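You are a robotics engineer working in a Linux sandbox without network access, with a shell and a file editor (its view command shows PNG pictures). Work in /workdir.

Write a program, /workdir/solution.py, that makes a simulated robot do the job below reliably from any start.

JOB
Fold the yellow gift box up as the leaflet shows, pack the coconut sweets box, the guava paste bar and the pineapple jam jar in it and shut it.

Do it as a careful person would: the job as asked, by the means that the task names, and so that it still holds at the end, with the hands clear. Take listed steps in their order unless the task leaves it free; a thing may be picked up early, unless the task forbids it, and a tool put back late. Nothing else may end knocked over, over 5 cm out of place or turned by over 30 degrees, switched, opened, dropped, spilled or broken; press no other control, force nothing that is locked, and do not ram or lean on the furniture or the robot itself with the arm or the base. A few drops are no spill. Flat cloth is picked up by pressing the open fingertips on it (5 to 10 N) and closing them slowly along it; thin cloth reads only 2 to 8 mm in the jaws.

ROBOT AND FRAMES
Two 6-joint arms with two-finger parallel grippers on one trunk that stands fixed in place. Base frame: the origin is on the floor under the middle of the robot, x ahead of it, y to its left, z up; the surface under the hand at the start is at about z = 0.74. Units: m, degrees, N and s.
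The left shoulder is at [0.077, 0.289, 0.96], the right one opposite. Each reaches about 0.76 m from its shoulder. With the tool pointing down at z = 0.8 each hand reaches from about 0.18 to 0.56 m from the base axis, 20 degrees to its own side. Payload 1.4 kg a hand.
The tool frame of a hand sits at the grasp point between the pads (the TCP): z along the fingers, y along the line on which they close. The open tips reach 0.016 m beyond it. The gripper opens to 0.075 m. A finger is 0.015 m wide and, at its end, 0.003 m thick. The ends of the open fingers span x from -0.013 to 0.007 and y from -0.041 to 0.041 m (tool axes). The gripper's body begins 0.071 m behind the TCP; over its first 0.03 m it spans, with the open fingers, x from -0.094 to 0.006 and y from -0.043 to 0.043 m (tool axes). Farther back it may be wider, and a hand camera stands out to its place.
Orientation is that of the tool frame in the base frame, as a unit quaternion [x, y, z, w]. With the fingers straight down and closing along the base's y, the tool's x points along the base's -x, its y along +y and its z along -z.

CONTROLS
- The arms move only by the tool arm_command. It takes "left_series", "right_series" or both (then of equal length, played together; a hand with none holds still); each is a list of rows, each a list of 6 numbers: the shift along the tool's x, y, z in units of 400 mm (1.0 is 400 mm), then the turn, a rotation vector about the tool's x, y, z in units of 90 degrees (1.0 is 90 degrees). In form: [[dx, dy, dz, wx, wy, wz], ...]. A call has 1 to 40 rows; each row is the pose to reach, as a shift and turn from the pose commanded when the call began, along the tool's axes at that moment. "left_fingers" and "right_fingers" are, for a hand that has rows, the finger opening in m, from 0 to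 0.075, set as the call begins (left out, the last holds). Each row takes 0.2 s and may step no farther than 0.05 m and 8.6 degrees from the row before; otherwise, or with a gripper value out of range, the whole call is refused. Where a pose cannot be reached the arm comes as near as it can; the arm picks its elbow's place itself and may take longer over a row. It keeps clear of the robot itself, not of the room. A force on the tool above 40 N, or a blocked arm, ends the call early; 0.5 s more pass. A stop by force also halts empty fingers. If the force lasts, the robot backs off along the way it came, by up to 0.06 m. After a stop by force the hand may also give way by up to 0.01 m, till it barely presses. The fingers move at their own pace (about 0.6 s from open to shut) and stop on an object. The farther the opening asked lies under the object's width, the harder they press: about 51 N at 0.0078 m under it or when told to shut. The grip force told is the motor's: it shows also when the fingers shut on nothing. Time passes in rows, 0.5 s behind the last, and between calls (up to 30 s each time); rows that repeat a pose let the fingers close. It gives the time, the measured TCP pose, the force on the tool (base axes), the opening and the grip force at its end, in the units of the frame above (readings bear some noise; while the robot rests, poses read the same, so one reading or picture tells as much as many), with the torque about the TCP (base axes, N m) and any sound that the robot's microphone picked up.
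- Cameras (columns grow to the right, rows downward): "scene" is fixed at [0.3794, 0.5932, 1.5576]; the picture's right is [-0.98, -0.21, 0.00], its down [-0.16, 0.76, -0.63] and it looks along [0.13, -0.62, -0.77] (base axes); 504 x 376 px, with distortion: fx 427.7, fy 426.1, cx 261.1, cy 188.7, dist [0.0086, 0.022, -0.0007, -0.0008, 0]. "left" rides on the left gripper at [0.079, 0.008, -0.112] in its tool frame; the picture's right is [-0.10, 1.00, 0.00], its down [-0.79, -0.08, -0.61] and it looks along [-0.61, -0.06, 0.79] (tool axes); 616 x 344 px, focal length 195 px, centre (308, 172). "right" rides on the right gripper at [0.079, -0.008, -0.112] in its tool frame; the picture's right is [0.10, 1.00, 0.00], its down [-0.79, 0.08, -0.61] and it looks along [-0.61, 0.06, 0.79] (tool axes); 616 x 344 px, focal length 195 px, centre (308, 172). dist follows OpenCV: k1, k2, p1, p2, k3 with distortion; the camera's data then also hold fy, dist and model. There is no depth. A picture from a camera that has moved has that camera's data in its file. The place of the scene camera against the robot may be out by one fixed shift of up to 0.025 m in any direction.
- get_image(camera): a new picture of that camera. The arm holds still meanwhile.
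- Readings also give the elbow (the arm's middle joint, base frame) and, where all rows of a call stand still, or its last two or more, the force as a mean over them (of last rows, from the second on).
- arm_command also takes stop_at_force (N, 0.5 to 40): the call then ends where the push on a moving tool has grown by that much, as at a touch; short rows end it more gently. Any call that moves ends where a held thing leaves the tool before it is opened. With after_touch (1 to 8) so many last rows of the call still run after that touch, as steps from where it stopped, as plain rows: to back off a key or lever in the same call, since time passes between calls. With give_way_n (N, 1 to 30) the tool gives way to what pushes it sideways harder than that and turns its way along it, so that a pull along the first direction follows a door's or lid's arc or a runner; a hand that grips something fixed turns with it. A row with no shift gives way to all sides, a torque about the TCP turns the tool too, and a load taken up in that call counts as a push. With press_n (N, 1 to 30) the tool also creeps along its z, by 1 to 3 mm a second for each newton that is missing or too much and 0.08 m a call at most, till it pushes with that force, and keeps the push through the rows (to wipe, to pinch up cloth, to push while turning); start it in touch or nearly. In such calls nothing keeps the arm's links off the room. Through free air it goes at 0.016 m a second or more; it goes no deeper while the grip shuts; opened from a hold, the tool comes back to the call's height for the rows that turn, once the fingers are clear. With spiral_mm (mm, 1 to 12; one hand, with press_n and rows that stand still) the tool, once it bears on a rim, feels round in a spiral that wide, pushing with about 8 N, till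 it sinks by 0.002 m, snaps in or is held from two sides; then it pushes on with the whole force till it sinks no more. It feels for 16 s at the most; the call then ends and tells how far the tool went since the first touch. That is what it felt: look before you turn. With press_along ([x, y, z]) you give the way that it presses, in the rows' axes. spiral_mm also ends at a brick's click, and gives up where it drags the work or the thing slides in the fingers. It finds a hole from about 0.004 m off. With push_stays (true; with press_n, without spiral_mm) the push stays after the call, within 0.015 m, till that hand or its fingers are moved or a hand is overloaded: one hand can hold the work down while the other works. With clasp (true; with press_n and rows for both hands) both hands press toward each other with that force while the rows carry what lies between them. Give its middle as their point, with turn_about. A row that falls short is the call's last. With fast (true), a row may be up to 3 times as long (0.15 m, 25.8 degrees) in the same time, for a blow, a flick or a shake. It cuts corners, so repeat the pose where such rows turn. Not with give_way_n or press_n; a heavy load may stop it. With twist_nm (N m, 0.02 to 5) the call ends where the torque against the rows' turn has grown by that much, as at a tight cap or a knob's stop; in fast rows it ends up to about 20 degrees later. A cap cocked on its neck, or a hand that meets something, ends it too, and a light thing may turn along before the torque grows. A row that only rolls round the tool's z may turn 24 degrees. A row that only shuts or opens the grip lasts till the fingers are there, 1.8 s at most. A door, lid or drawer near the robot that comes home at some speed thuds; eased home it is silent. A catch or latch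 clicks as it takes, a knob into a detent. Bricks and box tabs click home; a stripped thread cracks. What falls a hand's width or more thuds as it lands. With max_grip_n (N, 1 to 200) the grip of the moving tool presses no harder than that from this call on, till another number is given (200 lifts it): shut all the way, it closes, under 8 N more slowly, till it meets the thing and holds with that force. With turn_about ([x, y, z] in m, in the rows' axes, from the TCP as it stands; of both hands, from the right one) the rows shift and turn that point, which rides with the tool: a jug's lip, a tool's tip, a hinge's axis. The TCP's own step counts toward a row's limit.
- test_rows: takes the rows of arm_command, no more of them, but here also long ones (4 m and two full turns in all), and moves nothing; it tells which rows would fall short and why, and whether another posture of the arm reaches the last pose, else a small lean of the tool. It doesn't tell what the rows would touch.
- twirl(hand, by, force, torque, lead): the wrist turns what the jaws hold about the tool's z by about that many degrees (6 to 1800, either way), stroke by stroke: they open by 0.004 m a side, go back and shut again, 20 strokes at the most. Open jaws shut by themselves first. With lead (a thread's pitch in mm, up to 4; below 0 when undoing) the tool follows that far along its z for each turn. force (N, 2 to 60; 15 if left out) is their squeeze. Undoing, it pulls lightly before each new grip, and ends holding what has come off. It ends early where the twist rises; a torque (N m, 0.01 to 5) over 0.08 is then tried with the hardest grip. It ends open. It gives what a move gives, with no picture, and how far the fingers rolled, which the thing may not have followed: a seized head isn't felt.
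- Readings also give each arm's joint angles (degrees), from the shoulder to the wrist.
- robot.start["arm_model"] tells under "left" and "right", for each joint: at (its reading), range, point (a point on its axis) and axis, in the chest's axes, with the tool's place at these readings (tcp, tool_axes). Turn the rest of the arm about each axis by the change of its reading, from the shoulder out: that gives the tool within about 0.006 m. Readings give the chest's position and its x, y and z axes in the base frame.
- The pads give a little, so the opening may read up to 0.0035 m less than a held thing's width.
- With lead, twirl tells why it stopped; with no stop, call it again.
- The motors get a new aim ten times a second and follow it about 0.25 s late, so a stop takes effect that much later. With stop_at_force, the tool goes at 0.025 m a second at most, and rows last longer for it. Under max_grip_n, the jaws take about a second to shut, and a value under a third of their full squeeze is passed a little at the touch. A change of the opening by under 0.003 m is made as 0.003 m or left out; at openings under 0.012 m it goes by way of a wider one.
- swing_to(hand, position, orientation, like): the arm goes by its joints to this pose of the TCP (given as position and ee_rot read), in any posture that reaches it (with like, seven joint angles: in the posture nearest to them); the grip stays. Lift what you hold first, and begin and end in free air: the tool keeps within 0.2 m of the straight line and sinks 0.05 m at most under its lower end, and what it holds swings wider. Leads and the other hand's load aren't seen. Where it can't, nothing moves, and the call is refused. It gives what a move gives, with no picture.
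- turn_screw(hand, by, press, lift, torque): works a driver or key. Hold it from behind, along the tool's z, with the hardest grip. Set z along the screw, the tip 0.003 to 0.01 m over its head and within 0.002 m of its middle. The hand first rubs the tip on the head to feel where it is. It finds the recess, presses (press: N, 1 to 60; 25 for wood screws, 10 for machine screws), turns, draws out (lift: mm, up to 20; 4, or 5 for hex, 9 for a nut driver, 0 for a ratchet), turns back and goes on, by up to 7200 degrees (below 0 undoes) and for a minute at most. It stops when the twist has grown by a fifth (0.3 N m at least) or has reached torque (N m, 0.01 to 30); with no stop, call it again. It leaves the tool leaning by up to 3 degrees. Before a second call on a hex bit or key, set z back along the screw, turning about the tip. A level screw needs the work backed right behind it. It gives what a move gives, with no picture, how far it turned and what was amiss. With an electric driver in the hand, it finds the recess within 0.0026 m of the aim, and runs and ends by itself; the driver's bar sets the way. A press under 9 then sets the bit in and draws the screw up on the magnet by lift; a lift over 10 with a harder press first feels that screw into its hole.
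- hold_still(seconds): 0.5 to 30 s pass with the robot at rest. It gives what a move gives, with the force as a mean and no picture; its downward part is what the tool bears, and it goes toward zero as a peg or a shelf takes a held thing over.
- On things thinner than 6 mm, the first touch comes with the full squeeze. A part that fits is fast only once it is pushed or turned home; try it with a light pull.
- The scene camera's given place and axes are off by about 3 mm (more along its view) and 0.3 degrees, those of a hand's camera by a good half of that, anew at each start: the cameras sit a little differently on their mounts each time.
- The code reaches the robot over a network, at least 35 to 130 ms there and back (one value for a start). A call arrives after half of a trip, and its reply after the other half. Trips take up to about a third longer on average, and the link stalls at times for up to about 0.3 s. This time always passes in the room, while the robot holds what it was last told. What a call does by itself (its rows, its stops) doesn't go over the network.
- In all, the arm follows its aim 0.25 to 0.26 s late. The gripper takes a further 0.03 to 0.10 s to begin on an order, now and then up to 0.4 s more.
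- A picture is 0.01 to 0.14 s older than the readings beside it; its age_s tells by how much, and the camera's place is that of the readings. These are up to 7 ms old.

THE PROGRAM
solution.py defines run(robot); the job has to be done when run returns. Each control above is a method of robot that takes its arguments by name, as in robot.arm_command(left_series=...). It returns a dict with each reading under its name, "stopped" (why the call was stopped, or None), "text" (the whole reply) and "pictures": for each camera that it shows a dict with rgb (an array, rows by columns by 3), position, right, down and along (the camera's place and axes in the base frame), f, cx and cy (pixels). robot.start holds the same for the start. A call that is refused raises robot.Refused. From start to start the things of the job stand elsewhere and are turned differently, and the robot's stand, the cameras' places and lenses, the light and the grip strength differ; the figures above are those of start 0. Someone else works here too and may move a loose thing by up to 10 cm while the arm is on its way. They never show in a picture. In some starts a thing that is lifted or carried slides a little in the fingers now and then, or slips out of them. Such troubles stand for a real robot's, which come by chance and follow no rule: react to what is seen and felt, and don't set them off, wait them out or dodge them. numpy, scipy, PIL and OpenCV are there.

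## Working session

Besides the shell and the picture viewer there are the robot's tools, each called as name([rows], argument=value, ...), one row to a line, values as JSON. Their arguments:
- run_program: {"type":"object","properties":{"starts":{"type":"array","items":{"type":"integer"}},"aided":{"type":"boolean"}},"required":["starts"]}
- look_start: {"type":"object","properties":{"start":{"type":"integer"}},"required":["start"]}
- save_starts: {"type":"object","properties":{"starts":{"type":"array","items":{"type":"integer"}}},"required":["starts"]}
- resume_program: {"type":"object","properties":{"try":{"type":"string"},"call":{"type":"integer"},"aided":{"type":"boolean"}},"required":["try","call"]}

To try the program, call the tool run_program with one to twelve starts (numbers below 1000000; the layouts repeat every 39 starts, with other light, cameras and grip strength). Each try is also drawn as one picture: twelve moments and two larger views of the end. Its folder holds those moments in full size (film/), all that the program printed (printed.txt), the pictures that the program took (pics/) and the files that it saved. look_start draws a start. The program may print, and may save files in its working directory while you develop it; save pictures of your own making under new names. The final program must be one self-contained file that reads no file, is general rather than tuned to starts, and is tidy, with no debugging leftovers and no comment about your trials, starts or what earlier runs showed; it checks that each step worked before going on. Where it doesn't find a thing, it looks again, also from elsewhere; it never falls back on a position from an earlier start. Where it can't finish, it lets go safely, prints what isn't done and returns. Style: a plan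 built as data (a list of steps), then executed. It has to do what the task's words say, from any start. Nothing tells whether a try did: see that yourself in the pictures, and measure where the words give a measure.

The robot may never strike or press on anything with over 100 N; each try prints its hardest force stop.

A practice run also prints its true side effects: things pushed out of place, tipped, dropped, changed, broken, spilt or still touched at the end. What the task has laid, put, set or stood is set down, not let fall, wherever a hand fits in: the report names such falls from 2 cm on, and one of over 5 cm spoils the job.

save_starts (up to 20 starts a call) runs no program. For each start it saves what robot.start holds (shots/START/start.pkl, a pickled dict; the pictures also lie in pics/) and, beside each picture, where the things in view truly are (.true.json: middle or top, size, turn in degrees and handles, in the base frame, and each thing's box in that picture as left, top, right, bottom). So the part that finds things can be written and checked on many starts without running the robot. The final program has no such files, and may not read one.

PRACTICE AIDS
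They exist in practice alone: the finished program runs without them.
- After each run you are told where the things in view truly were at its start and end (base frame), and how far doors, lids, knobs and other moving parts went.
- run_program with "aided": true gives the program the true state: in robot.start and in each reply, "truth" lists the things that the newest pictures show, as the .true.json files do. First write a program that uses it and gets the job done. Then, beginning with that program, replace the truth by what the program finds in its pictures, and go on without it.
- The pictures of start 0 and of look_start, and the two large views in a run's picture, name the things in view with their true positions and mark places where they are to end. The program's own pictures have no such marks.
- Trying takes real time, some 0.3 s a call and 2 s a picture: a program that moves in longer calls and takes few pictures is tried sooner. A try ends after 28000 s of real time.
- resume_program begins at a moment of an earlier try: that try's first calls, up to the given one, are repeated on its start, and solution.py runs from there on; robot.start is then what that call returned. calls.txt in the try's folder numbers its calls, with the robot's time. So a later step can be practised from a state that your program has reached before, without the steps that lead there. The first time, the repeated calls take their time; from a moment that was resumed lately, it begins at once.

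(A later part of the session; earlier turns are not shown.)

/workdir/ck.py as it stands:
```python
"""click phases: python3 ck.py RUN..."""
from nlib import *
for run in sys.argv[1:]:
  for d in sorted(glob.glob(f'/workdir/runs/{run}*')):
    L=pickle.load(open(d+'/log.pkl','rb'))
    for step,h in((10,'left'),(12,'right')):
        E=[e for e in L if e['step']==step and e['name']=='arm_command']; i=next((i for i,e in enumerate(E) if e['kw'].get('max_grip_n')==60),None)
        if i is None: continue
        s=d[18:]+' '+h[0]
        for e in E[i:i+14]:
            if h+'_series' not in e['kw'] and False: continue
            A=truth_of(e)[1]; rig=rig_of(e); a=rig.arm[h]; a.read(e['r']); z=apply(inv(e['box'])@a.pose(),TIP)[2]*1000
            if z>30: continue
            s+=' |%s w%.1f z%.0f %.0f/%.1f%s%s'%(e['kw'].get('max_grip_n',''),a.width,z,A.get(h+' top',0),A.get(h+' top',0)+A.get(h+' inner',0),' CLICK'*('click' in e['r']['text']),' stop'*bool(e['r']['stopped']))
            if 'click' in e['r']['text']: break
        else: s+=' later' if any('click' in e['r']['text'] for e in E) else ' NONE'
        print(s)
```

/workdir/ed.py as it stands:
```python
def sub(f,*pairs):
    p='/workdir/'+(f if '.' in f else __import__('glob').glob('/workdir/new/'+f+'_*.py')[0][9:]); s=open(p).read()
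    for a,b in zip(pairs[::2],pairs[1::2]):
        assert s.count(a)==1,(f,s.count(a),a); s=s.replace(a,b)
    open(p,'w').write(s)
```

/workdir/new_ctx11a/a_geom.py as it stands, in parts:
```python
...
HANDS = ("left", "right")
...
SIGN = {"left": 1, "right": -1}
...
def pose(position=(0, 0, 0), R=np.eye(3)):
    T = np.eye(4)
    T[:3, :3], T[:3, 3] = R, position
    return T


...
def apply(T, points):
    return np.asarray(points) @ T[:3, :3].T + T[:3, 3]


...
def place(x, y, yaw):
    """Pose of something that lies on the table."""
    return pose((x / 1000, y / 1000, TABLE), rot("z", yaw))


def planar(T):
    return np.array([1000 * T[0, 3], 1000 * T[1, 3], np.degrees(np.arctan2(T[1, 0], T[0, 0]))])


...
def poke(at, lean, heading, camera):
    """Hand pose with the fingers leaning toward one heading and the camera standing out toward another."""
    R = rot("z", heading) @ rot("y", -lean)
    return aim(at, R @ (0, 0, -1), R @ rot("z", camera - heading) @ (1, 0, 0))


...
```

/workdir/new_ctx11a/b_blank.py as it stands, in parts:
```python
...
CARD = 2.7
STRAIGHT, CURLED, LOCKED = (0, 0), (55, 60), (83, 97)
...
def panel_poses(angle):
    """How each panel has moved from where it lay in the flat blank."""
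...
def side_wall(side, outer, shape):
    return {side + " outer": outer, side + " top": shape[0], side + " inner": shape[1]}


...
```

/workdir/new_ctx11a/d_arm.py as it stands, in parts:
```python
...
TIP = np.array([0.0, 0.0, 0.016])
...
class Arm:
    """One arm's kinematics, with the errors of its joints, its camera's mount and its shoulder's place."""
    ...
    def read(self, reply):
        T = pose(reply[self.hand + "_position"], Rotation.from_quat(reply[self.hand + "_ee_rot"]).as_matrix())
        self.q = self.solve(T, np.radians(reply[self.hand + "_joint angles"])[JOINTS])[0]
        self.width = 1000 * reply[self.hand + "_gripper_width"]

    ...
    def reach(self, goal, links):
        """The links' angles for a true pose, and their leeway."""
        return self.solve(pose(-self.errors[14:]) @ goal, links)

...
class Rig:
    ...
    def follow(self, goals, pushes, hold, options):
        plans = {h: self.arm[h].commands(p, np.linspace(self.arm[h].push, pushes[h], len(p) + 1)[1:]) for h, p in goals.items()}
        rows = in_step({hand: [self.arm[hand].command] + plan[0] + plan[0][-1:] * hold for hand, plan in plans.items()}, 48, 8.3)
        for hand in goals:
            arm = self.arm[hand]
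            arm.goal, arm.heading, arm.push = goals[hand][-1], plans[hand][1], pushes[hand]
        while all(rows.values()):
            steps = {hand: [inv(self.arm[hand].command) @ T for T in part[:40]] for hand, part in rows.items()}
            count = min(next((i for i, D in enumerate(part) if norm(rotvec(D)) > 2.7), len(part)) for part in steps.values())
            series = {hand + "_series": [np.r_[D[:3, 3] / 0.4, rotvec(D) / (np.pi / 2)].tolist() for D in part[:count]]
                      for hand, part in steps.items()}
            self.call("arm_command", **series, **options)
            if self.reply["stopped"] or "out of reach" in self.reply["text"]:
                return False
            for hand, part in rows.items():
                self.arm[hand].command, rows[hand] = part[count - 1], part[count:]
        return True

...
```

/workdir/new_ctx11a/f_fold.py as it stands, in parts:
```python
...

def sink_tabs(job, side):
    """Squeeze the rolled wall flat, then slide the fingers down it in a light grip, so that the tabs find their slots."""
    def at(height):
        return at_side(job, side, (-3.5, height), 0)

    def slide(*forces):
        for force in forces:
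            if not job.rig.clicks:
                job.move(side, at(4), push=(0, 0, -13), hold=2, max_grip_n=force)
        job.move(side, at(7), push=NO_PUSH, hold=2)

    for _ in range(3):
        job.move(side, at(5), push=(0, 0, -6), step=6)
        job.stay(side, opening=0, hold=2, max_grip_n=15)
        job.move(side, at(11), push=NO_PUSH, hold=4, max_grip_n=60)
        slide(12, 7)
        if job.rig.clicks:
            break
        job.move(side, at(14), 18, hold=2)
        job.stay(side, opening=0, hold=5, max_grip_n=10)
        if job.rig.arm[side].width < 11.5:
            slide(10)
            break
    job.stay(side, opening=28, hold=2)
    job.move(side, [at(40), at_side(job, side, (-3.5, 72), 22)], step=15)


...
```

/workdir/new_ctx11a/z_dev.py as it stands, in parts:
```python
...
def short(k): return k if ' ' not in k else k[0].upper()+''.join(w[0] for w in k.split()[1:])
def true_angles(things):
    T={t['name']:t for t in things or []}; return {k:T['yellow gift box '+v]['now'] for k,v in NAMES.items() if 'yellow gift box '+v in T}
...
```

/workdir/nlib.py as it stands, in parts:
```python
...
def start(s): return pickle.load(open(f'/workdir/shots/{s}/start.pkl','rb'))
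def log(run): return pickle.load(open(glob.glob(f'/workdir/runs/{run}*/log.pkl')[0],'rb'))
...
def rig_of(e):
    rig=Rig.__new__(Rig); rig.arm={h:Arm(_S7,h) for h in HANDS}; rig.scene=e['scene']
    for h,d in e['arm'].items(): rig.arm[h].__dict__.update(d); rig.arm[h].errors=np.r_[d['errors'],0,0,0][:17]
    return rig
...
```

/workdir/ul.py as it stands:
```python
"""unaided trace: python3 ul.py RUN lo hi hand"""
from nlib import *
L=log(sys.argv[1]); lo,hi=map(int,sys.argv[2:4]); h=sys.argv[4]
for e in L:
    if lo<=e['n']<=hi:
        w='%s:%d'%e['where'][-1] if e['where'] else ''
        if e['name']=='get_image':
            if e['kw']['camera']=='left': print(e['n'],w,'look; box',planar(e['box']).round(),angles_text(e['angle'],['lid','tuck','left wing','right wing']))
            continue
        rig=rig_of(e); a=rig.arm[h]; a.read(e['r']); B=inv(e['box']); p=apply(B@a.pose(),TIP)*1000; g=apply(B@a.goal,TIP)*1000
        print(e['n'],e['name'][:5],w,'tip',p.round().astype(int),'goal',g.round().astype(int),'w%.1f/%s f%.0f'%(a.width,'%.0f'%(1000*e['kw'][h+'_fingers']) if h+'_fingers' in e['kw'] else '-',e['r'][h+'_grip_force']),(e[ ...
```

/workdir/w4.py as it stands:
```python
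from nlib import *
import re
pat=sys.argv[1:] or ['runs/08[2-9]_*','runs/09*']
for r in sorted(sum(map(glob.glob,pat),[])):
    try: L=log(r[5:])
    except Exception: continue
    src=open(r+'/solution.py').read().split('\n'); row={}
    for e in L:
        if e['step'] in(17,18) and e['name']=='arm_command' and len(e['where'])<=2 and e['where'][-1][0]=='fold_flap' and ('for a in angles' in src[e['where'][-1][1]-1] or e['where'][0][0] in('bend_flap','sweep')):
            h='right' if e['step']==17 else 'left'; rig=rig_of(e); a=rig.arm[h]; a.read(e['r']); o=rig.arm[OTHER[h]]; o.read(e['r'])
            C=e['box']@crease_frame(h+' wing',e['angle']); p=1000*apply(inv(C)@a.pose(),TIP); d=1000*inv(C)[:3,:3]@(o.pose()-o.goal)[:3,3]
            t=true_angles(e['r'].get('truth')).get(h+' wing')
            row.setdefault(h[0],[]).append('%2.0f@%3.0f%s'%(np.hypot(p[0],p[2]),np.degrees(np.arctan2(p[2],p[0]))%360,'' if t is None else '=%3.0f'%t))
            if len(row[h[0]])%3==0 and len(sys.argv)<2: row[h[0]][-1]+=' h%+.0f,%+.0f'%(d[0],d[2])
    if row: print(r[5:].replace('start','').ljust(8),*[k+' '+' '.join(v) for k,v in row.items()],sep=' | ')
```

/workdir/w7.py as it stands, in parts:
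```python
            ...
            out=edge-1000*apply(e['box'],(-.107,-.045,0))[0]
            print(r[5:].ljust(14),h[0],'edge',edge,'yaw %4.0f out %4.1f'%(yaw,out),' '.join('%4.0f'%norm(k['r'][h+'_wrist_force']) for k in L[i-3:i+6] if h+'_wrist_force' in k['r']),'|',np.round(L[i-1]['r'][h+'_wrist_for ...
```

View /workdir/v/a.png

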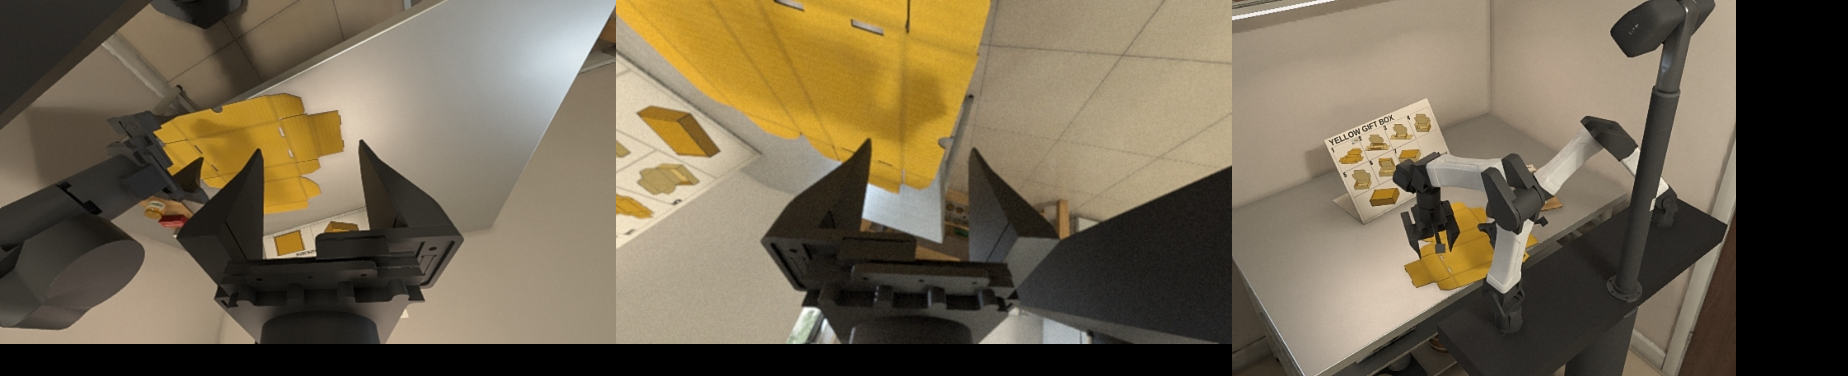

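```bash
cd /workdir && cat > w8.py <<'E'
"""estimates after each look: python3 w8.py RUN steps names"""
from nlib import *
L=log(sys.argv[1]); steps=eval(sys.argv[2]); names=sys.argv[3].split(',')
for a,b in zip(L,L[1:]):
    if a['name']=='get_image' and a['kw']['camera']=='scene' and a['step'] in steps:
        T=true_angles(a['r'].get('truth')); room=1000*apply(panel_poses(b['angle'])["lid"], (0.157, 0, CARD / 1000))[0] - 51
        print(a['n']-2,a['step'],'<'.join(w[0] for w in a['where'] if w[0]!='look').ljust(34),planar(b['box']).round(),' '.join('%s %.0f'%(short(k),v)+('/%.0f'%T[k] if k in T else '') for k,v in b['angle'].items() if short(k) in names),'room %.1f'%room)
E
for s in 215 216 217; do echo == $s; python3 w8.py 095_start$s "(3,4,8,9,10)" back,lid,Lo,Li,front; done
```

```text
== 215
112 3 approach<pinch<hold<prepare        [421. 173. -15.] front 64 back 0 lid 0 Lo 0 Li 0 room 106.0
119 3 carry<hold<prepare                 [378. 242. -89.] front 64 back 0 lid 0 Lo 0 Li 0 room 106.0
123 3 carry<hold<prepare                 [375. 254. -90.] front 64 back 0 lid 0 Lo 0 Li 0 room 106.0
128 3 approach<raise_back                [374. 256. -91.] front 64 back 0 lid 0 Lo 0 Li 0 room 106.0
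146 3 raise_back                         [371. 265. -91.] front 56 back 60 lid 0 Lo 0 Li 0 room 54.6
162 3 raise_back                         [372. 279. -92.] front 58 back 89 lid -1 Lo 0 Li 0 room 5.8
168 4 approach<pinch<hold<prepare        [372. 277. -92.] front 64 back 88 lid 1 Lo 0 Li 0 room 6.3
175 4 carry<hold<prepare                 [459. 186.  -6.] front 64 back 83 lid -0 Lo 0 Li 0 room 16.0
179 4 carry<hold<prepare                 [442. 196.  -4.] front 64 back 83 lid -0 Lo 0 Li 0 room 16.8
265 8 approach<fold_flap                 [450. 156.   5.] front 88 back 77 lid 2 Lo 0 Li 0 room 25.6
275 8 fold_flap                          [453. 155.   4.] front 88 back 77 lid 2 Lo 0 Li 0 room 24.5
281 9 approach<raise_side                [451. 155.   5.] front 88 back 78 lid 1 Lo 0 Li 0 room 24.3
290 9 raise_side                         [458. 156.   4.] front 88 back 78 lid 1 Lo 45 Li 0 room 24.2
295 10 is_rolled<lock_side                [458. 156.   4.] front 88 back 78 lid 1 Lo 48 Li 0 room 24.1
308 10 approach<pinch<hold<prepare        [454. 153.   5.] front 70 back 87 lid 3 Lo 42 Li 0 room 7.8
316 10 is_rolled<lock_side                [461. 157.   4.] front 88 back 84 lid 2 Lo 42 Li 0 room 12.8
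322 10 nudge<square_back<lock_side        [460. 157.   5.] front 88 back 88 lid 3 Lo 40 Li 0 room 5.2
326 10 approach<roll_straight<lock_side   [460. 156.   5.] front 88 back 88 lid 3 Lo 41 Li 0 room 4.7
351 10 is_rolled<lock_side                [460. 157.   4.] front 89 back 89 lid 2 Lo 90 Li 97 room 3.8
== 216
111 3 approach<pinch<hold<prepare        [426. 175. -14.] front 64 back 0 lid 0 Lo 0 Li 0 room 106.0
118 3 carry<hold<prepare                 [381. 246. -89.] front 64 back 0 lid 0 Lo 0 Li 0 room 106.0
123 3 approach<raise_back                [377. 246. -89.] front 64 back 0 lid 0 Lo 0 Li 0 room 106.0
141 3 raise_back                         [374. 250. -91.] front 56 back 61 lid 0 Lo 0 Li 0 room 52.5
157 3 raise_back                         [373. 264. -91.] front 53 back 91 lid -1 Lo 0 Li 0 room 3.4
163 4 approach<pinch<hold<prepare        [373. 264. -91.] front 64 back 90 lid -1 Lo 0 Li 0 room 4.3
170 4 carry<hold<prepare                 [453. 188.  -6.] front 64 back 82 lid 0 Lo 0 Li 0 room 17.9
256 8 approach<fold_flap                 [453. 161.   6.] front 88 back 78 lid 3 Lo 0 Li 0 room 22.0
266 8 fold_flap                          [454. 160.   5.] front 88 back 79 lid 3 Lo 0 Li 0 room 21.7
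272 9 approach<raise_side                [453. 160.   5.] front 88 back 78 lid 4 Lo 0 Li 0 room 22.3
281 9 raise_side                         [460. 158.   5.] front 88 back 78 lid 4 Lo 44 Li 0 room 21.8
286 10 is_rolled<lock_side                [456. 158.   5.] front 88 back 78 lid 5 Lo 44 Li 0 room 21.6
292 10 nudge<square_back<lock_side        [457. 159.   5.] front 88 back 88 lid 5 Lo 42 Li 0 room 2.7
296 10 approach<roll_straight<lock_side   [456. 157.   5.] front 88 back 88 lid 6 Lo 40 Li 0 room 2.3
322 10 is_rolled<lock_side                [455. 159.   5.] front 88 back 88 lid 6 Lo 91 Li 97 room 3.2
328 10 is_rolled<lock_side                [455. 160.   5.] front 88 back 88 lid 6 Lo 54 Li 60 room 2.8
339 10 approach<pinch<hold<prepare        [455. 158.   5.] front 70 back 87 lid 6 Lo 50 Li 60 room 3.7
347 10 is_rolled<lock_side                [462. 162.   5.] front 88 back 84 lid 5 Lo 50 Li 60 room 10.0
353 10 nudge<square_back<lock_side        [462. 161.   5.] front 88 back 88 lid 5 Lo 49 Li 60 room 3.5
357 10 approach<roll_curled<lock_side     [461. 162.   5.] front 88 back 88 lid 6 Lo 50 Li 60 room 3.3
360 10 roll_curled<lock_side              [461. 162.   5.] front 88 back 88 lid 6 Lo 50 Li 60 room 3.2
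385 10 is_rolled<lock_side                [460. 163.   5.] front 89 back 89 lid 6 Lo 90 Li 97 room 1.1
== 217
111 3 approach<pinch<hold<prepare        [424. 170. -14.] front 64 back 0 lid 0 Lo 0 Li 0 room 106.0
118 3 carry<hold<prepare                 [381. 243. -89.] front 64 back 0 lid 0 Lo 0 Li 0 room 106.0
122 3 carry<hold<prepare                 [377. 254. -91.] front 64 back 0 lid 0 Lo 0 Li 0 room 106.0
127 3 approach<raise_back                [374. 255. -91.] front 64 back 0 lid 0 Lo 0 Li 0 room 106.0
145 3 raise_back                         [371. 262. -92.] front 55 back 60 lid 0 Lo 0 Li 0 room 55.1
161 3 raise_back                         [372. 282. -93.] front 55 back 88 lid -2 Lo 0 Li 0 room 9.3
167 4 approach<pinch<hold<prepare        [373. 281. -93.] front 64 back 87 lid -0 Lo 0 Li 0 room 9.4
174 4 carry<hold<prepare                 [454. 182.  -6.] front 64 back 82 lid -3 Lo 0 Li 0 room 20.3
178 4 carry<hold<prepare                 [445. 197.  -4.] front 64 back 82 lid -3 Lo 0 Li 0 room 21.1
264 8 approach<fold_flap                 [450. 157.   5.] front 88 back 76 lid 2 Lo 0 Li 0 room 26.8
274 8 fold_flap                          [456. 153.   3.] front 88 back 77 lid 2 Lo 0 Li 0 room 24.6
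280 9 approach<raise_side                [454. 155.   4.] front 88 back 78 lid 1 Lo 0 Li 0 room 24.1
289 9 raise_side                         [455. 154.   5.] front 88 back 77 lid 2 Lo 19 Li 60 room 24.3
299 9                                    [453. 158.   5.] front 56 back 79 lid 1 Lo 44 Li 0 room 23.1
303 10 approach<pinch<hold<prepare        [450. 154.   5.] front 70 back 77 lid 2 Lo 44 Li 0 room 24.1
311 10 is_rolled<lock_side                [457. 158.   4.] front 88 back 77 lid 2 Lo 44 Li 0 room 24.8
324 10 approach<pinch<hold<prepare        [453. 154.   5.] front 70 back 84 lid 4 Lo 43 Li 0 room 12.2
332 10 is_rolled<lock_side                [459. 158.   5.] front 88 back 81 lid 3 Lo 43 Li 0 room 17.3
338 10 nudge<square_back<lock_side        [458. 158.   5.] front 88 back 85 lid 4 Lo 42 Li 0 room 9.1
344 10 nudge<square_back<lock_side        [458. 157.   5.] front 88 back 85 lid 4 Lo 42 Li 0 room 9.1
350 10 nudge<square_back<lock_side        [458. 158.   5.] front 88 back 85 lid 4 Lo 42 Li 0 room 9.2
356 10 nudge<square_back<lock_side        [458. 158.   5.] front 88 back 85 lid 3 Lo 42 Li 0 room 9.2
360 10 approach<roll_straight<lock_side   [457. 158.   5.] front 88 back 86 lid 4 Lo 43 Li 0 room 8.5
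386 10 is_rolled<lock_side                [458. 158.   5.] front 89 back 89 lid 4 Lo 90 Li 97 room 2.5
```

```bash
cd /workdir && grep -n -A14 "def square_back" new_ctx9a/f_fold.py; python3 w4.py 'runs/095*'; for s in 213 214 215 216 217 218 219 220; do echo $s $(python3 w8.py 095_start$s "(17,18)" Lw,Rw | grep -v "approach" | awk '{print $1,$(NF-5),$(NF-4),$(NF-3),$(NF-2),"|"}'); done
```

```text
190:def square_back(job, side):
191-    """Nudge the back wall upright by the lid's wing, so that its ear lies low enough for the side wall to roll over."""
192-    s = SIGN[side]
193-
194-    def at(u, v=108):
195-        return job.box @ poke((u, s * v, 110), 50, -s * 80, s * 130)
196-
197-    behind = 80 + 110 / np.tan(np.radians(job.angle["back"]))
198-    job.move(side, [at(30, 205), at(behind, 175), at(behind)], opening=0)
199-    job.move(side, at(42), step=12)
200-    job.move(side, [at(85), at(90, 190), at(20, 215)], step=15)
201-    job.angle["back"] = 88
202-
203-
204-def toward_box(job, side, across, down):
095_213  | r 33@ 35 35@ 98 30@155 | l 31@ 35 37@101 32@157
095_214  | r 32@ 34 37@101 31@156 | l 32@ 40 35@103 31@156
095_215  | r 33@ 38 31@ 95 28@149 | l 34@ 40 34@ 95 30@154
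095_216  | r 33@ 38 35@ 99 33@154 | l 31@ 35 35@100 32@152
095_217  | r 33@ 38 33@ 96 31@153 | l 33@ 37 36@100 31@147
095_218  | r 32@ 35 35@100 31@156 | l 33@ 38 32@ 99 29@152
095_219  | r 34@ 38 34@ 98 30@155 | l 31@ 40 36@101 33@153
095_220  | r 33@ 37 36@ 98 31@156 | l 33@ 40 33@ 94 30@157
213 511 Lw 0 Rw 91 | 540 Lw 88 Rw 91 |
214 530 Lw 0 Rw 90 | 559 Lw 86 Rw 90 |
215 545 Lw 0 Rw 78 | 555 Lw 0 Rw 91 | 579 Lw 91 Rw 89 |
216 578 Lw 0 Rw 104 | 607 Lw 84 Rw 104 |
217 568 Lw 0 Rw 78 | 578 Lw 0 Rw 94 | 602 Lw 91 Rw 90 |
218 487 Lw 0 Rw 100 | 515 Lw 89 Rw 100 |
219 518 Lw 0 Rw 90 | 547 Lw 95 Rw 90 |
220 516 Lw 0 Rw 90 | 544 Lw 91 Rw 90 |
```

```bash
cd /workdir && cat > /tmp/r.py <<'E'
from nlib import *
A={h:Arm(start(7),h) for h in HANDS}
for side,box in (('left',place(460,158,4)),('left',place(468,160,2)),('right',place(440,212,5))):
    s=SIGN[side]
    for lean,hd,cam in ((50,80,130),(50,72,130),(50,65,130)):
        print(side,lean,hd,cam,[(u,v,int(A[side].reach(box@poke((u,s*v,110),lean,-s*hd,s*cam),A[side].q0)[1])) for u in (95,105,115) for v in (108,155,175)])
E
cp /tmp/r.py r_.py; python3 r_.py
```

```text
left 50 80 130 [(95, 108, 25), (95, 155, 14), (95, 175, 9), (105, 108, 23), (105, 155, 11), (105, 175, 4), (115, 108, 20), (115, 155, 6), (115, 175, -180)]
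left 50 72 130 [(95, 108, 39), (95, 155, 32), (95, 175, 28), (105, 108, 39), (105, 155, 30), (105, 175, 26), (115, 108, 38), (115, 155, 28), (115, 175, 23)]
left 50 65 130 [(95, 108, 41), (95, 155, 39), (95, 175, 39), (105, 108, 41), (105, 155, 39), (105, 175, 39), (115, 108, 41), (115, 155, 39), (115, 175, 39)]
left 50 80 130 [(95, 108, 18), (95, 155, 4), (95, 175, -180), (105, 108, 14), (105, 155, -180), (105, 175, -180), (115, 108, 8), (115, 155, -180), (115, 175, -180)]
left 50 72 130 [(95, 108, 36), (95, 155, 26), (95, 175, 21), (105, 108, 34), (105, 155, 24), (105, 175, 18), (115, 108, 32), (115, 155, 21), (115, 175, 15)]
left 50 65 130 [(95, 108, 41), (95, 155, 39), (95, 175, 37), (105, 108, 41), (105, 155, 39), (105, 175, 35), (115, 108, 41), (115, 155, 38), (115, 175, 33)]
right 50 80 130 [(95, 108, -180), (95, 155, 20), (95, 175, 26), (105, 108, -180), (105, 155, -180), (105, 175, 13), (115, 108, -180), (115, 155, -180), (115, 175, -180)]
right 50 72 130 [(95, 108, 28), (95, 155, 41), (95, 175, 45), (105, 108, 18), (105, 155, 35), (105, 175, 39), (115, 108, -180), (115, 155, 27), (115, 175, 32)]
right 50 65 130 [(95, 108, 41), (95, 155, 52), (95, 175, 55), (105, 108, 35), (105, 155, 47), (105, 175, 50), (115, 108, 27), (115, 155, 41), (115, 175, 45)]
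```

```bash
cd /workdir && python3 - <<'E'
from ed import sub
sub('f',"poke((u, SIGN[side] * v, 110), 50, -SIGN[side] * 80, SIGN[side] * 130)","poke((u, s * v, 110), 50, -s * np.interp(u, (64, 105), (80, 65)), s * 130)",
'''the wing still lets the side wall pass."""
''','''the wing still lets the side wall pass."""
    s = SIGN[side]

''',
"job.edge - 17 + np.dot","job.edge - 19 + np.dot","(9, 25, 14)","(7, 25, 14)")
sub('c',"""        options = [side_wall(side, a, shape) for a in np.arange(0, 91, 5.0) for shape in (STRAIGHT, CURLED)]
        options.append(side_wall(side, 90, LOCKED))
""","""        options = [side_wall(side, a, shape) for shape, least in ((STRAIGHT, 0), (CURLED, 40), (LOCKED, 90))
                   for a in np.arange(least, 91, 5.0)]
""")
E
python3 ul.py 095_start216 299 337 left; python3 ck.py 095_start216 2>&1 | tail -5
```

```text
299 arm_c lock_side:1203 tip [-16 140  71] goal [-15 139  74] w0.0/- f40 
300 arm_c lock_side:1203 tip [-16 117  77] goal [-15 121  77] w12.0/12 f0 
301 arm_c lock_side:1203 tip [-17 100  76] goal [-15 102  75] w23.9/24 f0 
302 arm_c lock_side:1203 tip [-16  92  68] goal [-15  95  66] w36.0/36 f0 
303 arm_c lock_side:1203 tip [-16  87  56] goal [-15  90  54] w46.3/46 f2 
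304 arm_c lock_side:1203 tip [-16  87  39] goal [-15  86  42] w49.5/48 f1 
305 arm_c lock_side:1203 tip [-16  88  30] goal [-15  85  35] w43.2/43 f0 
306 arm_c lock_side:1203 tip [-16  87  29] goal [-15  85  30] w39.4/39 f2 
307 arm_c lock_side:1203 tip [-16  89  24] goal [-15  86  25] w33.1/34 f2 
308 arm_c lock_side:1203 tip [-16  91  19] goal [-15  89  20] w26.0/27 f2 
309 arm_c lock_side:1204 tip [-17  89   7] goal [-15  95   5] w26.8/- f6 
310 arm_c lock_side:1204 tip [-17  89   7] goal [-15  95   5] w26.1/0 f12 
311 arm_c lock_side:1204 tip [-18  98   9] goal [-15  95  11] w8.5/- f37 
312 arm_c lock_side:1204 tip [-20  98   5] goal [-15  95   4] w8.6/- f37 
313 arm_c lock_side:1204 tip [-20  98   5] goal [-15  95   4] w8.6/- f38 
314 arm_c lock_side:1204 tip [-18  98   8] goal [-15  95   7] w8.6/- f38 
315 arm_c lock_side:1204 tip [-14  94  14] goal [-15  95  14] w17.5/18 f0 
316 arm_c lock_side:1204 tip [-15  98  13] goal [-15  95  14] w8.7/0 f32 
317 arm_c lock_side:1204 tip [-17  98  11] goal [-15  95   4] w8.7/- f32 
318 arm_c lock_side:1204 tip [-15  97  13] goal [-15  95   7] w8.7/- f32 
319 arm_c lock_side:1204 tip [-17  94   4] goal [-15  95   7] w27.7/28 f0 
320 arm_c lock_side:1204 tip [-14  96  71] goal [-15  95  72] w27.7/- f0 
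321 arm_c lock_side:1206 tip [-19  88  81] goal [-15  88  85] w0.0/0 f40 
322 lock_side:1207 look; box [456. 157.   5.] lid6 tuck0 Lw0 Rw0
325 arm_c lock_side:1213 tip [-21  84  55] goal [-15  83  58] w0.0/- f40 
326 arm_c lock_side:1214 tip [-20  81  50] goal [-15  83  45] w0.0/- f40 
327 arm_c lock_side:1206 tip [-14  89  84] goal [-15  88  85] w0.0/0 f40 
328 lock_side:1207 look; box [455. 159.   5.] lid6 tuck0 Lw0 Rw0
331 arm_c withdraw:824 tip [-15  89  84] goal [-16  88  85] w0.0/0 f40 
332 arm_c withdraw:825 tip [-34 116 149] goal [-34 117 149] w0.0/- f40 
333 arm_c withdraw:827 tip [-141  198  197] goal [-140  197  195] w0.0/- f40 
334 arm_c withdraw:822 tip [-141  198  197] goal [-140  197  195] w0.0/- f40 
335 arm_c withdraw:822 tip [-141  198  197] goal [-140  197  195] w0.0/- f40 
336 arm_c withdraw:822 tip [-141  198  198] goal [-140  197  195] w0.0/- f40 
337 arm_c withdraw:827 tip [-141  198  198] goal [-140  197  195] w0.0/- f40 
      ~~~~~~~~^^^
  File "/workdir/nlib.py", line 25, in truth_of
    def truth_of(e): return true_box(e['r']['truth']),true_angles(e['r']['truth'])
                                     ~~~~~~^^^^^^^^^
KeyError: 'truth'
```

```bash
cd /workdir && cat > w9.py <<'E'
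"""sink_tabs traces: width/force per call, * = click"""
from nlib import *
for r in sorted(sum((glob.glob('runs/'+p) for p in sys.argv[1:]),[])):
    try: L=log(r[5:])
    except Exception: continue
    for st,h in ((10,'left'),(12,'right')):
        out=[]
        for e in L:
            w=[x[0] for x in e['where']]
            if e['step']==st and e['name']=='arm_command' and ('sink_tabs' in w or 'click' in e['r']['text'] or w==['lock_side'] and e['arm'][h]['push'][2]<-3):
                out.append(('P' if 'sink_tabs' not in w else '')+'%.1f/%.0f'%(1000*e['r'][h+'_gripper_width'],e['r'][h+'_grip_force'])+'*'*e['r']['text'].count('click'))
        if out: print(r[5:].replace('start',''),h[0],' '.join(o for o in out if not o.startswith('27.') ))
E
python3 w9.py '087*' '089*' '095*'
```

```text
087_200 l 26.6/7 25.8/12 8.4/55 9.0/14** 9.0/14 28.0/0 28.0/0
087_200 r 8.4/55 9.0/15 9.2/7** 9.2/6 28.3/0 28.3/0
087_201 l 26.2/11 8.3/57 9.0/16 9.3/7 9.3/6 18.2/0 9.0/34 9.0/33** 9.0/33
087_201 r 28.2/8 8.3/56 9.0/15 9.3/7 9.3/6 18.2/0 8.6/33 8.6/34 8.6/34 P0.0/44** P0.0/43
087_202 l 26.7/6 26.1/12 8.6/40 9.2/14** 9.2/13 28.1/0 28.1/0
087_202 r 18.8/10 8.6/37 8.6/37 8.6/37 8.6/37 17.5/0 9.2/10 9.2/10** 9.2/11 28.1/0 28.1/0
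087_203 l 26.5/8 25.7/12 8.3/57 9.2/15 9.2/6 9.4/7 18.4/1 9.2/11** 9.2/12 28.2/0 28.2/0
087_203 r 26.9/12 8.3/57 9.0/15 9.2/7 9.2/7 18.2/0 8.7/34** 8.7/34
087_204 l 26.0/11 8.4/56 9.0/15 9.2/7 9.2/6 18.3/0 8.8/33 8.8/34 8.8/33 P0.0/43**
087_204 r 26.2/10 8.4/56 9.0/15 9.2/7** 9.2/6 28.1/0 28.1/0
087_205 l 26.4/12 8.6/40 9.3/14** 9.1/12 28.1/0 28.1/0
087_205 r 19.2/11 8.6/51 9.1/14 9.1/6 9.3/6 18.2/0 8.7/30 8.7/30 8.7/30 P0.0/0** P0.0/0
089_201 l 26.2/0 1.3/1 0.0/44 0.0/44 0.0/44 0.0/43 17.6/0 0.0/3 0.0/3 0.0/2 P0.0/44 P0.0/44 34.9/21 34.9/17 33.9/53 35.2/13 37.1/9 36.8/8 36.5/6 36.5/6 36.8/7 36.8/16 33.6/54 35.5/14 35.8/7 35.8/9 35.8/7 35.8/7 36.2/10 36.2/17 5.8/19 5.8/12 6.1/7 6.1/7 18.9/5 16.6/6 28.2/2 P2.9/11 P2.9/12 5.1/57 5.8/15 5.8/7 5.8/7 18.9/6 5.8/13 5.8/13 5.8/13 28.8/5 P2.9/11 P2.9/11
089_206 l 26.5/5 25.5/13 8.5/57 9.2/16 9.2/8** 9.2/7 28.3/0 28.3/0
089_206 r 8.5/56 9.2/15 9.2/7** 9.2/7 28.3/0 28.3/0
089_207 l 25.8/11 8.4/57 9.0/15 9.2/7 9.2/7 18.3/0 9.0/14** 9.0/14 28.1/0 28.1/0
089_207 r 18.7/12 8.4/55 9.0/15 9.2/6** 9.2/7 28.3/0 28.3/0
089_208 l 26.7/7 26.0/13 8.4/56 9.2/10** 9.2/10 28.1/0 28.1/0
089_208 r 28.0/8 8.5/51** 8.5/52
089_209 l 26.3/11 8.5/53 9.2/14 9.2/6** 9.2/6 28.1/0 28.1/0
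089_209 r 24.8/10 8.5/53 9.2/14 9.2/6 9.2/6 18.1/0 8.9/31** 8.9/32
089_210 l 26.4/12 8.4/56 9.0/15** 9.0/15 28.2/0 28.2/0
089_210 r 26.7/10 8.4/56 9.0/15 9.3/7** 9.3/7 28.2/0 28.2/0
089_211 l 26.7/6 25.9/13 8.3/54 9.3/11** 9.1/10 28.2/0 28.2/0
089_211 r 26.9/14 8.5/56 9.1/15 9.1/7** 9.1/7 28.3/0 28.3/0
089_212 l 26.4/6 25.6/14 8.4/58 9.2/10** 9.2/11 28.2/0 28.2/0
089_212 r 26.4/12 8.6/34 8.6/34 8.6/35 8.6/34 17.6/0 9.0/11 9.2/11** 9.2/11 28.0/0 28.2/0
095_213 l 26.4/12 8.4/55 9.0/14 9.2/7 9.2/6 18.3/0 8.8/33 8.8/33 8.8/33 P0.0/0**
095_213 r 8.4/53 9.0/15 9.2/6** 9.2/7 28.4/0 28.4/0
095_214 l 26.2/11 8.5/41 9.2/15** 9.2/14 28.1/0 28.1/0
095_214 r 26.7/1 8.5/54 9.2/14 9.2/6 9.2/6 18.2/0 8.7/32 8.7/32 8.7/32 P0.0/0** P0.0/0
095_215 l 25.7/11 8.4/59 9.0/16 9.3/7 9.3/7 18.3/0 8.7/35** 8.7/35
095_215 r 26.7/1 8.4/58 9.0/15 9.3/7 9.3/7 18.3/0 8.7/35 8.7/35 8.7/35 P0.0/0**
095_216 l 26.8/6 26.1/12 8.5/37 8.6/37 8.6/38 8.6/38 17.5/0 8.7/32 8.7/32 8.7/32 P0.0/40 25.0/0 20.8/8 8.6/36 8.6/36 8.6/36 8.6/36 17.5/0 9.2/9 9.4/11** 9.2/9 28.2/0 28.2/0
095_216 r 26.5/0 25.5/10 8.5/51 9.1/13 9.4/6 9.4/6 18.3/0 8.8/32** 8.8/32
095_217 l 26.2/12 8.4/41 8.4/40 8.4/40 8.4/40 17.5/0 8.7/21 9.1/22** 9.1/21 28.1/0 28.1/0
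095_217 r 26.6/8 25.5/10 8.4/57 9.1/14 9.1/6** 9.1/7 28.1/0 28.1/0
095_218 l 26.2/7 25.5/12 8.5/38 9.4/14** 9.2/13 28.1/0 28.1/0
095_218 r 8.5/48** 8.5/47
095_219 l 26.4/6 25.8/12 8.6/49 9.1/14** 9.1/14 28.1/0 28.1/0
095_219 r 8.6/35 8.6/34 8.7/34 8.6/34 17.7/0 9.1/10 9.1/10** 9.1/10 28.1/0 28.1/0
095_220 l 26.9/6 25.8/10 8.5/51 9.2/14** 9.2/13 28.2/0 28.2/0
095_220 r 8.5/39 9.2/13 9.2/6 9.2/6 18.4/0 8.8/32 8.8/32 8.8/32 P0.0/0** P0.0/0
```

```bash
cd /workdir && python3 - <<'E'
from nlib import *
for r in sorted(glob.glob('runs/08[79]_*')+glob.glob('runs/095*')):
    L=log(r[5:])
    for i,e in enumerate(L):
        if e['step'] in(13,14,15) and e['name']=='arm_command':
            w=[x[0] for x in e['where']]
            if e['r']['stopped'] or 'thud' in e['r']['text']:
                rig=rig_of(e); a=rig.arm['right']; a.read(e['r'])
                print(r[5:],e['n'],e['step'],w[:3],(e['r']['stopped'] or '')[:70],'thud' in e['r']['text'],(1000*apply(inv(e['box'])@a.pose(),TIP)).round(),'w%.0f'%a.width)
    print(r[5:],[l for l in open(r+'/printed.txt').read().split('\n') if 'pack' in l])
E
```

```text
087_start200 395 13 ['pack'] stopped in row 4 (right hand): the held thing left the tool; the comma False [ -48. -336.   66.] w27
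087_start200 ['pack the coconut sweets box: the move was stopped: stopped in row 4 (right hand): the held thing left the tool; the commanded pose is now the measured one']
087_start201 []
087_start202 []
087_start203 []
087_start204 []
087_start205 ['pack the pineapple jam jar: the pineapple jam jar is no longer in its place']
089_start201 []
089_start206 ['pack the coconut sweets box: the coconut sweets box is no longer in its place']
089_start207 []
089_start208 []
089_start209 []
089_start210 []
089_start211 426 14 ['move_good', 'carry', 'bring_to_slot'] stopped in row 21 (right hand): the held thing left the tool; the comm False [ -13. -164.   63.] w16
089_start211 466 15 ['move_good', 'carry', 'bring_to_slot'] stopped in row 13 (right hand): the held thing left the tool; the comm False [  -9. -163.   65.] w18
089_start211 ['pack the guava paste bar: the move was stopped: stopped in row 21 (right hand): the held thing left the tool; the commanded pose is now the measured one', 'pack the pineapple jam jar: the move was stopped: stopped in row 13 (right hand): the held thing left the tool; the commanded pose is now the measured one']
089_start212 []
095_start213 []
095_start214 []
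095_start215 []
095_start216 []
095_start217 []
095_start218 []
095_start219 ['pack the pineapple jam jar: the pineapple jam jar is no longer in its place']
095_start220 []
```

```bash
cd /workdir && ./nmk "last=99" && python3 ndry.py "(1,12,(450,105,15))" | grep -B1 -E "reach|FAIL|arms|trunk"
```

```text
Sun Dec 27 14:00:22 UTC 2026
```

run_program(starts=[221,222,223,224,225,226,227,228,229,230])

```text
start 221: the program ran to its end; ended at 979 s after 652 calls; force stops 0; side effects: none; picture: runs/096_start221/film.png
truly, at the start (base frame, m): yellow gift box middle [0.446, 0.146, 0.741], turned -67.0 degrees; coconut sweets box middle [0.582, -0.188, 0.765], turned -85.0 degrees; yellow gift box inside top [0.45, 0.147, 0.743], turned -67.0 degrees; guava paste bar middle [0.497, -0.192, 0.762], turned -85.0 degrees; pineapple jam jar middle [0.415, -0.195, 0.769], turned -88.0 degrees; yellow gift box front wall middle [0.371, 0.114, 0.741], turned to 0.0 degrees (shut 90.0, open 0.0); yellow gift box right front ear middle [0.418, 0.004, 0.741], turned to -0.0 degrees (shut 90.0, open 0.0); yellow gift box left front ear middle [0.325, 0.224, 0.741], turned to -0.0 degrees (shut 90.0, open 0.0); yellow gift box right outer wall middle [0.494, 0.032, 0.741], turned to -0.0 degrees (shut 90.0, open 0.0); yellow gift box left outer wall middle [0.397, 0.26, 0.741], turned to -0.0 degrees (shut 90.0, open 0.0); sweets board middle [0.497, -0.192, 0.745], turned -88.0 degrees; yellow gift box right wall top middle [0.506, 0.005, 0.741], turned to 0.0 degrees (shut 90.0, open 0.0); yellow gift box left wall top middle [0.386, 0.286, 0.741], turned to 0.0 degrees (shut 90.0, open 0.0); yellow gift box back wall middle [0.521, 0.178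, 0.741], turned to -0.0 degrees (shut 90.0, open 0.0); yellow gift box right inner wall middle [0.517, -0.021, 0.741], turned to 0.0 degrees (shut 90.0, open 0.0); yellow gift box left inner wall middle [0.375, 0.312, 0.741], turned to 0.0 degrees (shut 90.0, open 0.0)
truly, at the end (base frame, m): yellow gift box left wall top middle [0.339, 0.191, 0.793], turned to 80.5 degrees (shut 90.0, open 0.0); yellow gift box left outer wall middle [0.336, 0.193, 0.767], turned to 89.5 degrees (shut 90.0, open 0.0); yellow gift box left inner wall middle [0.341, 0.188, 0.769], turned to 98.6 degrees (shut 90.0, open 0.0); sweets board middle [0.497, -0.192, 0.745], turned -88.0 degrees; yellow gift box lid middle [0.405, 0.123, 0.79], turned to 91.0 degrees (shut 90.0, open 0.0); yellow gift box back wall middle [0.445, 0.161, 0.767], turned to 91.4 degrees (shut 90.0, open 0.0); yellow gift box tuck flap middle [0.366, 0.085, 0.766], turned to 88.5 degrees (shut 90.0, open 0.0); yellow gift box front wall middle [0.364, 0.083, 0.767], turned to 89.1 degrees (shut 90.0, open 0.0); yellow gift box right wall top middle [0.471, 0.054, 0.793], turned to 80.4 degrees (shut 90.0, open 0.0); yellow gift box right outer wall middle [0.474, 0.052, 0.767], turned to 89.5 degrees (shut 90.0, open 0.0); yellow gift box right inner wall middle [0.469, 0.057, 0.769], turned to 98.7 degrees (shut 90.0, open 0.0)
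truly, parts that move: yellow gift box front wall turns from 90 (shut) to 0 (open) degrees: 0 at the start, 0 to 96.2 on the way, 89.1 at the end; yellow gift box right front ear turns from 90 (shut) to 0 (open) degrees: -0 at the start, -0 to 154.5 on the way, 89.5 at the end; yellow gift box left front ear turns from 90 (shut) to 0 (open) degrees: -0 at the start, -0 to 162 on the way, 89.5 at the end; yellow gift box right outer wall turns from 90 (shut) to 0 (open) degrees: -0 at the start, -0.5 to 90.5 on the way, 89.5 at the end; yellow gift box left outer wall turns from 90 (shut) to 0 (open) degrees: -0 at the start, -0 to 90.5 on the way, 89.5 at the end; yellow gift box right wall top turns from 90 (shut) to 0 (open) degrees: 0 at the start, 0 to 98.5 on the way, 80.4 at the end; yellow gift box left wall top turns from 90 (shut) to 0 (open) degrees: 0 at the start, 0 to 98.9 on the way, 80.5 at the end; yellow gift box back wall turns from 90 (shut) to 0 (open) degrees: -0 at the start, -0.1 to 146.2 on the way, 91.4 at the end
fold the right wing in: the right wing crease stands at only 54 degrees
17 FAIL n517 t760  
END 652 979.0 lid est 101.1

start 222: the program ran to its end; ended at 1046 s after 672 calls; force stops 0; side effects: none; picture: runs/096_start222/film.png
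truly, at the start (base frame, m): yellow gift box middle [0.459, 0.102, 0.741], turned -95.0 degrees; coconut sweets box middle [0.598, -0.167, 0.765], turned -58.0 degrees; yellow gift box inside top [0.463, 0.101, 0.743], turned -95.0 degrees; guava paste bar middle [0.524, -0.208, 0.762], turned -58.0 degrees; pineapple jam jar middle [0.452, -0.249, 0.769], turned -61.0 degrees; yellow gift box front wall middle [0.377, 0.11, 0.741], turned to 0.0 degrees (shut 90.0, open 0.0); yellow gift box right front ear middle [0.367, -0.01, 0.741], turned to -0.0 degrees (shut 90.0, open 0.0); yellow gift box left front ear middle [0.39, 0.228, 0.741], turned to -0.0 degrees (shut 90.0, open 0.0); yellow gift box right outer wall middle [0.447, -0.022, 0.741], turned to -0.0 degrees (shut 90.0, open 0.0); yellow gift box left outer wall middle [0.47, 0.225, 0.741], turned to -0.0 degrees (shut 90.0, open 0.0); yellow gift box right wall top middle [0.444, -0.05, 0.741], turned to 0.0 degrees (shut 90.0, open 0.0); yellow gift box left wall top middle [0.473, 0.254, 0.741], turned to 0.0 degrees (shut 90.0, open 0.0); yellow gift box right inner wall middle [0.442, -0.079, 0.741], turned to 0.0 degrees (shut 90.0, open 0.0); yellow gift box back wall middle [0.54, 0.094, 0.741], turned to -0.0 degrees (shut 90.0, open 0.0); yellow gift box left inner wall middle [0.476, 0.282, 0.741], turned to 0.0 degrees (shut 90.0, open 0.0); yellow gift box right back ear middle [0.528, -0.025, 0.741], turned to 0.0 degrees (shut 90.0, open 0.0)
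truly, at the end (base frame, m): yellow gift box left wall top middle [0.36, 0.187, 0.793], turned to 81.1 degrees (shut 90.0, open 0.0); yellow gift box left outer wall middle [0.358, 0.189, 0.767], turned to 89.5 degrees (shut 90.0, open 0.0); yellow gift box left inner wall middle [0.363, 0.184, 0.769], turned to 98.0 degrees (shut 90.0, open 0.0); yellow gift box left lid wing middle [0.365, 0.181, 0.772], turned to 88.8 degrees (shut 90.0, open 0.0); sweets board middle [0.524, -0.209, 0.745], turned -61.0 degrees; yellow gift box lid middle [0.425, 0.117, 0.79], turned to 90.7 degrees (shut 90.0, open 0.0); yellow gift box back wall middle [0.466, 0.155, 0.767], turned to 91.4 degrees (shut 90.0, open 0.0); yellow gift box tuck flap middle [0.386, 0.081, 0.766], turned to 90.4 degrees (shut 90.0, open 0.0); yellow gift box front wall middle [0.384, 0.078, 0.767], turned to 89.1 degrees (shut 90.0, open 0.0); yellow gift box right wall top middle [0.49, 0.048, 0.793], turned to 84.2 degrees (shut 90.0, open 0.0); yellow gift box right outer wall middle [0.492, 0.045, 0.767], turned to 89.5 degrees (shut 90.0, open 0.0); yellow gift box right lid wing middle [0.484, 0.053, 0.772], turned to 88.8 degrees (shut 90.0, open 0.0); yellow gift box right inner wall middle [0.487, 0.05, 0.768], turned to 95.0 degrees (shut 90.0, open 0.0)
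truly, parts that move: yellow gift box front wall turns from 90 (shut) to 0 (open) degrees: 0 at the start, 0 to 96.1 on the way, 89.1 at the end; yellow gift box right front ear turns from 90 (shut) to 0 (open) degrees: -0 at the start, -0 to 159 on the way, 89.5 at the end; yellow gift box left front ear turns from 90 (shut) to 0 (open) degrees: -0 at the start, -0 to 159.6 on the way, 89.5 at the end; yellow gift box right outer wall turns from 90 (shut) to 0 (open) degrees: -0 at the start, -0.5 to 90.5 on the way, 89.5 at the end; yellow gift box left outer wall turns from 90 (shut) to 0 (open) degrees: -0 at the start, -0 to 90.5 on the way, 89.5 at the end; yellow gift box right wall top turns from 90 (shut) to 0 (open) degrees: 0 at the start, 0 to 99.1 on the way, 84.2 at the end; yellow gift box left wall top turns from 90 (shut) to 0 (open) degrees: 0 at the start, 0 to 98 on the way, 81.1 at the end; yellow gift box right inner wall turns from 90 (shut) to 0 (open) degrees: 0 at the start, 0 to 111.7 on the way, 95 at the end
pack the coconut sweets box: the coconut sweets box is not in its place in the box
13 FAIL n428 t644  
pack the guava paste bar: the guava paste bar is not in its place in the box
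14 FAIL n476 t729  
END 672 1046.0 lid est 105.2

start 223: the program ran to its end; ended at 1001 s after 656 calls; force stops 0; side effects: none; picture: runs/096_start223/film.png
truly, at the start (base frame, m): yellow gift box middle [0.48, 0.057, 0.741], turned -84.0 degrees; coconut sweets box middle [0.581, -0.199, 0.765], turned -71.0 degrees; yellow gift box inside top [0.484, 0.057, 0.743], turned -84.0 degrees; guava paste bar middle [0.5, -0.223, 0.762], turned -71.0 degrees; pineapple jam jar middle [0.421, -0.246, 0.769], turned -74.0 degrees; yellow gift box right front ear middle [0.411, -0.07, 0.741], turned to -0.0 degrees (shut 90.0, open 0.0); yellow gift box front wall middle [0.398, 0.049, 0.741], turned to 0.0 degrees (shut 90.0, open 0.0); sweets board middle [0.5, -0.223, 0.745], turned -74.0 degrees; yellow gift box right inner wall middle [0.497, -0.123, 0.741], turned to 0.0 degrees (shut 90.0, open 0.0); yellow gift box right wall top middle [0.494, -0.095, 0.741], turned to 0.0 degrees (shut 90.0, open 0.0); yellow gift box left front ear middle [0.388, 0.168, 0.741], turned to -0.0 degrees (shut 90.0, open 0.0); yellow gift box right outer wall middle [0.492, -0.066, 0.741], turned to -0.0 degrees (shut 90.0, open 0.0); yellow gift box left outer wall middle [0.468, 0.18, 0.741], turned to -0.0 degrees (shut 90.0, open 0.0); yellow gift box left wall top middle [0.465, 0.209, 0.741], turned to 0.0 degrees (shut 90.0, open 0.0); yellow gift box right back ear middle [0.572, -0.054, 0.741], turned to 0.0 degrees (shut 90.0, open 0.0); yellow gift box left inner wall middle [0.462, 0.237, 0.741], turned to 0.0 degrees (shut 90.0, open 0.0)
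truly, at the end (base frame, m): yellow gift box left wall top middle [0.342, 0.193, 0.793], turned to 80.7 degrees (shut 90.0, open 0.0); yellow gift box left outer wall middle [0.339, 0.196, 0.767], turned to 89.5 degrees (shut 90.0, open 0.0); yellow gift box left inner wall middle [0.344, 0.191, 0.769], turned to 98.4 degrees (shut 90.0, open 0.0); sweets board middle [0.5, -0.223, 0.745], turned -74.0 degrees; yellow gift box lid middle [0.409, 0.125, 0.79], turned to 91.0 degrees (shut 90.0, open 0.0); yellow gift box back wall middle [0.448, 0.164, 0.767], turned to 91.3 degrees (shut 90.0, open 0.0); yellow gift box front wall middle [0.368, 0.085, 0.767], turned to 89.2 degrees (shut 90.0, open 0.0); yellow gift box right wall top middle [0.475, 0.057, 0.793], turned to 80.1 degrees (shut 90.0, open 0.0); yellow gift box right outer wall middle [0.477, 0.055, 0.767], turned to 89.5 degrees (shut 90.0, open 0.0); yellow gift box right inner wall middle [0.472, 0.06, 0.769], turned to 98.9 degrees (shut 90.0, open 0.0)
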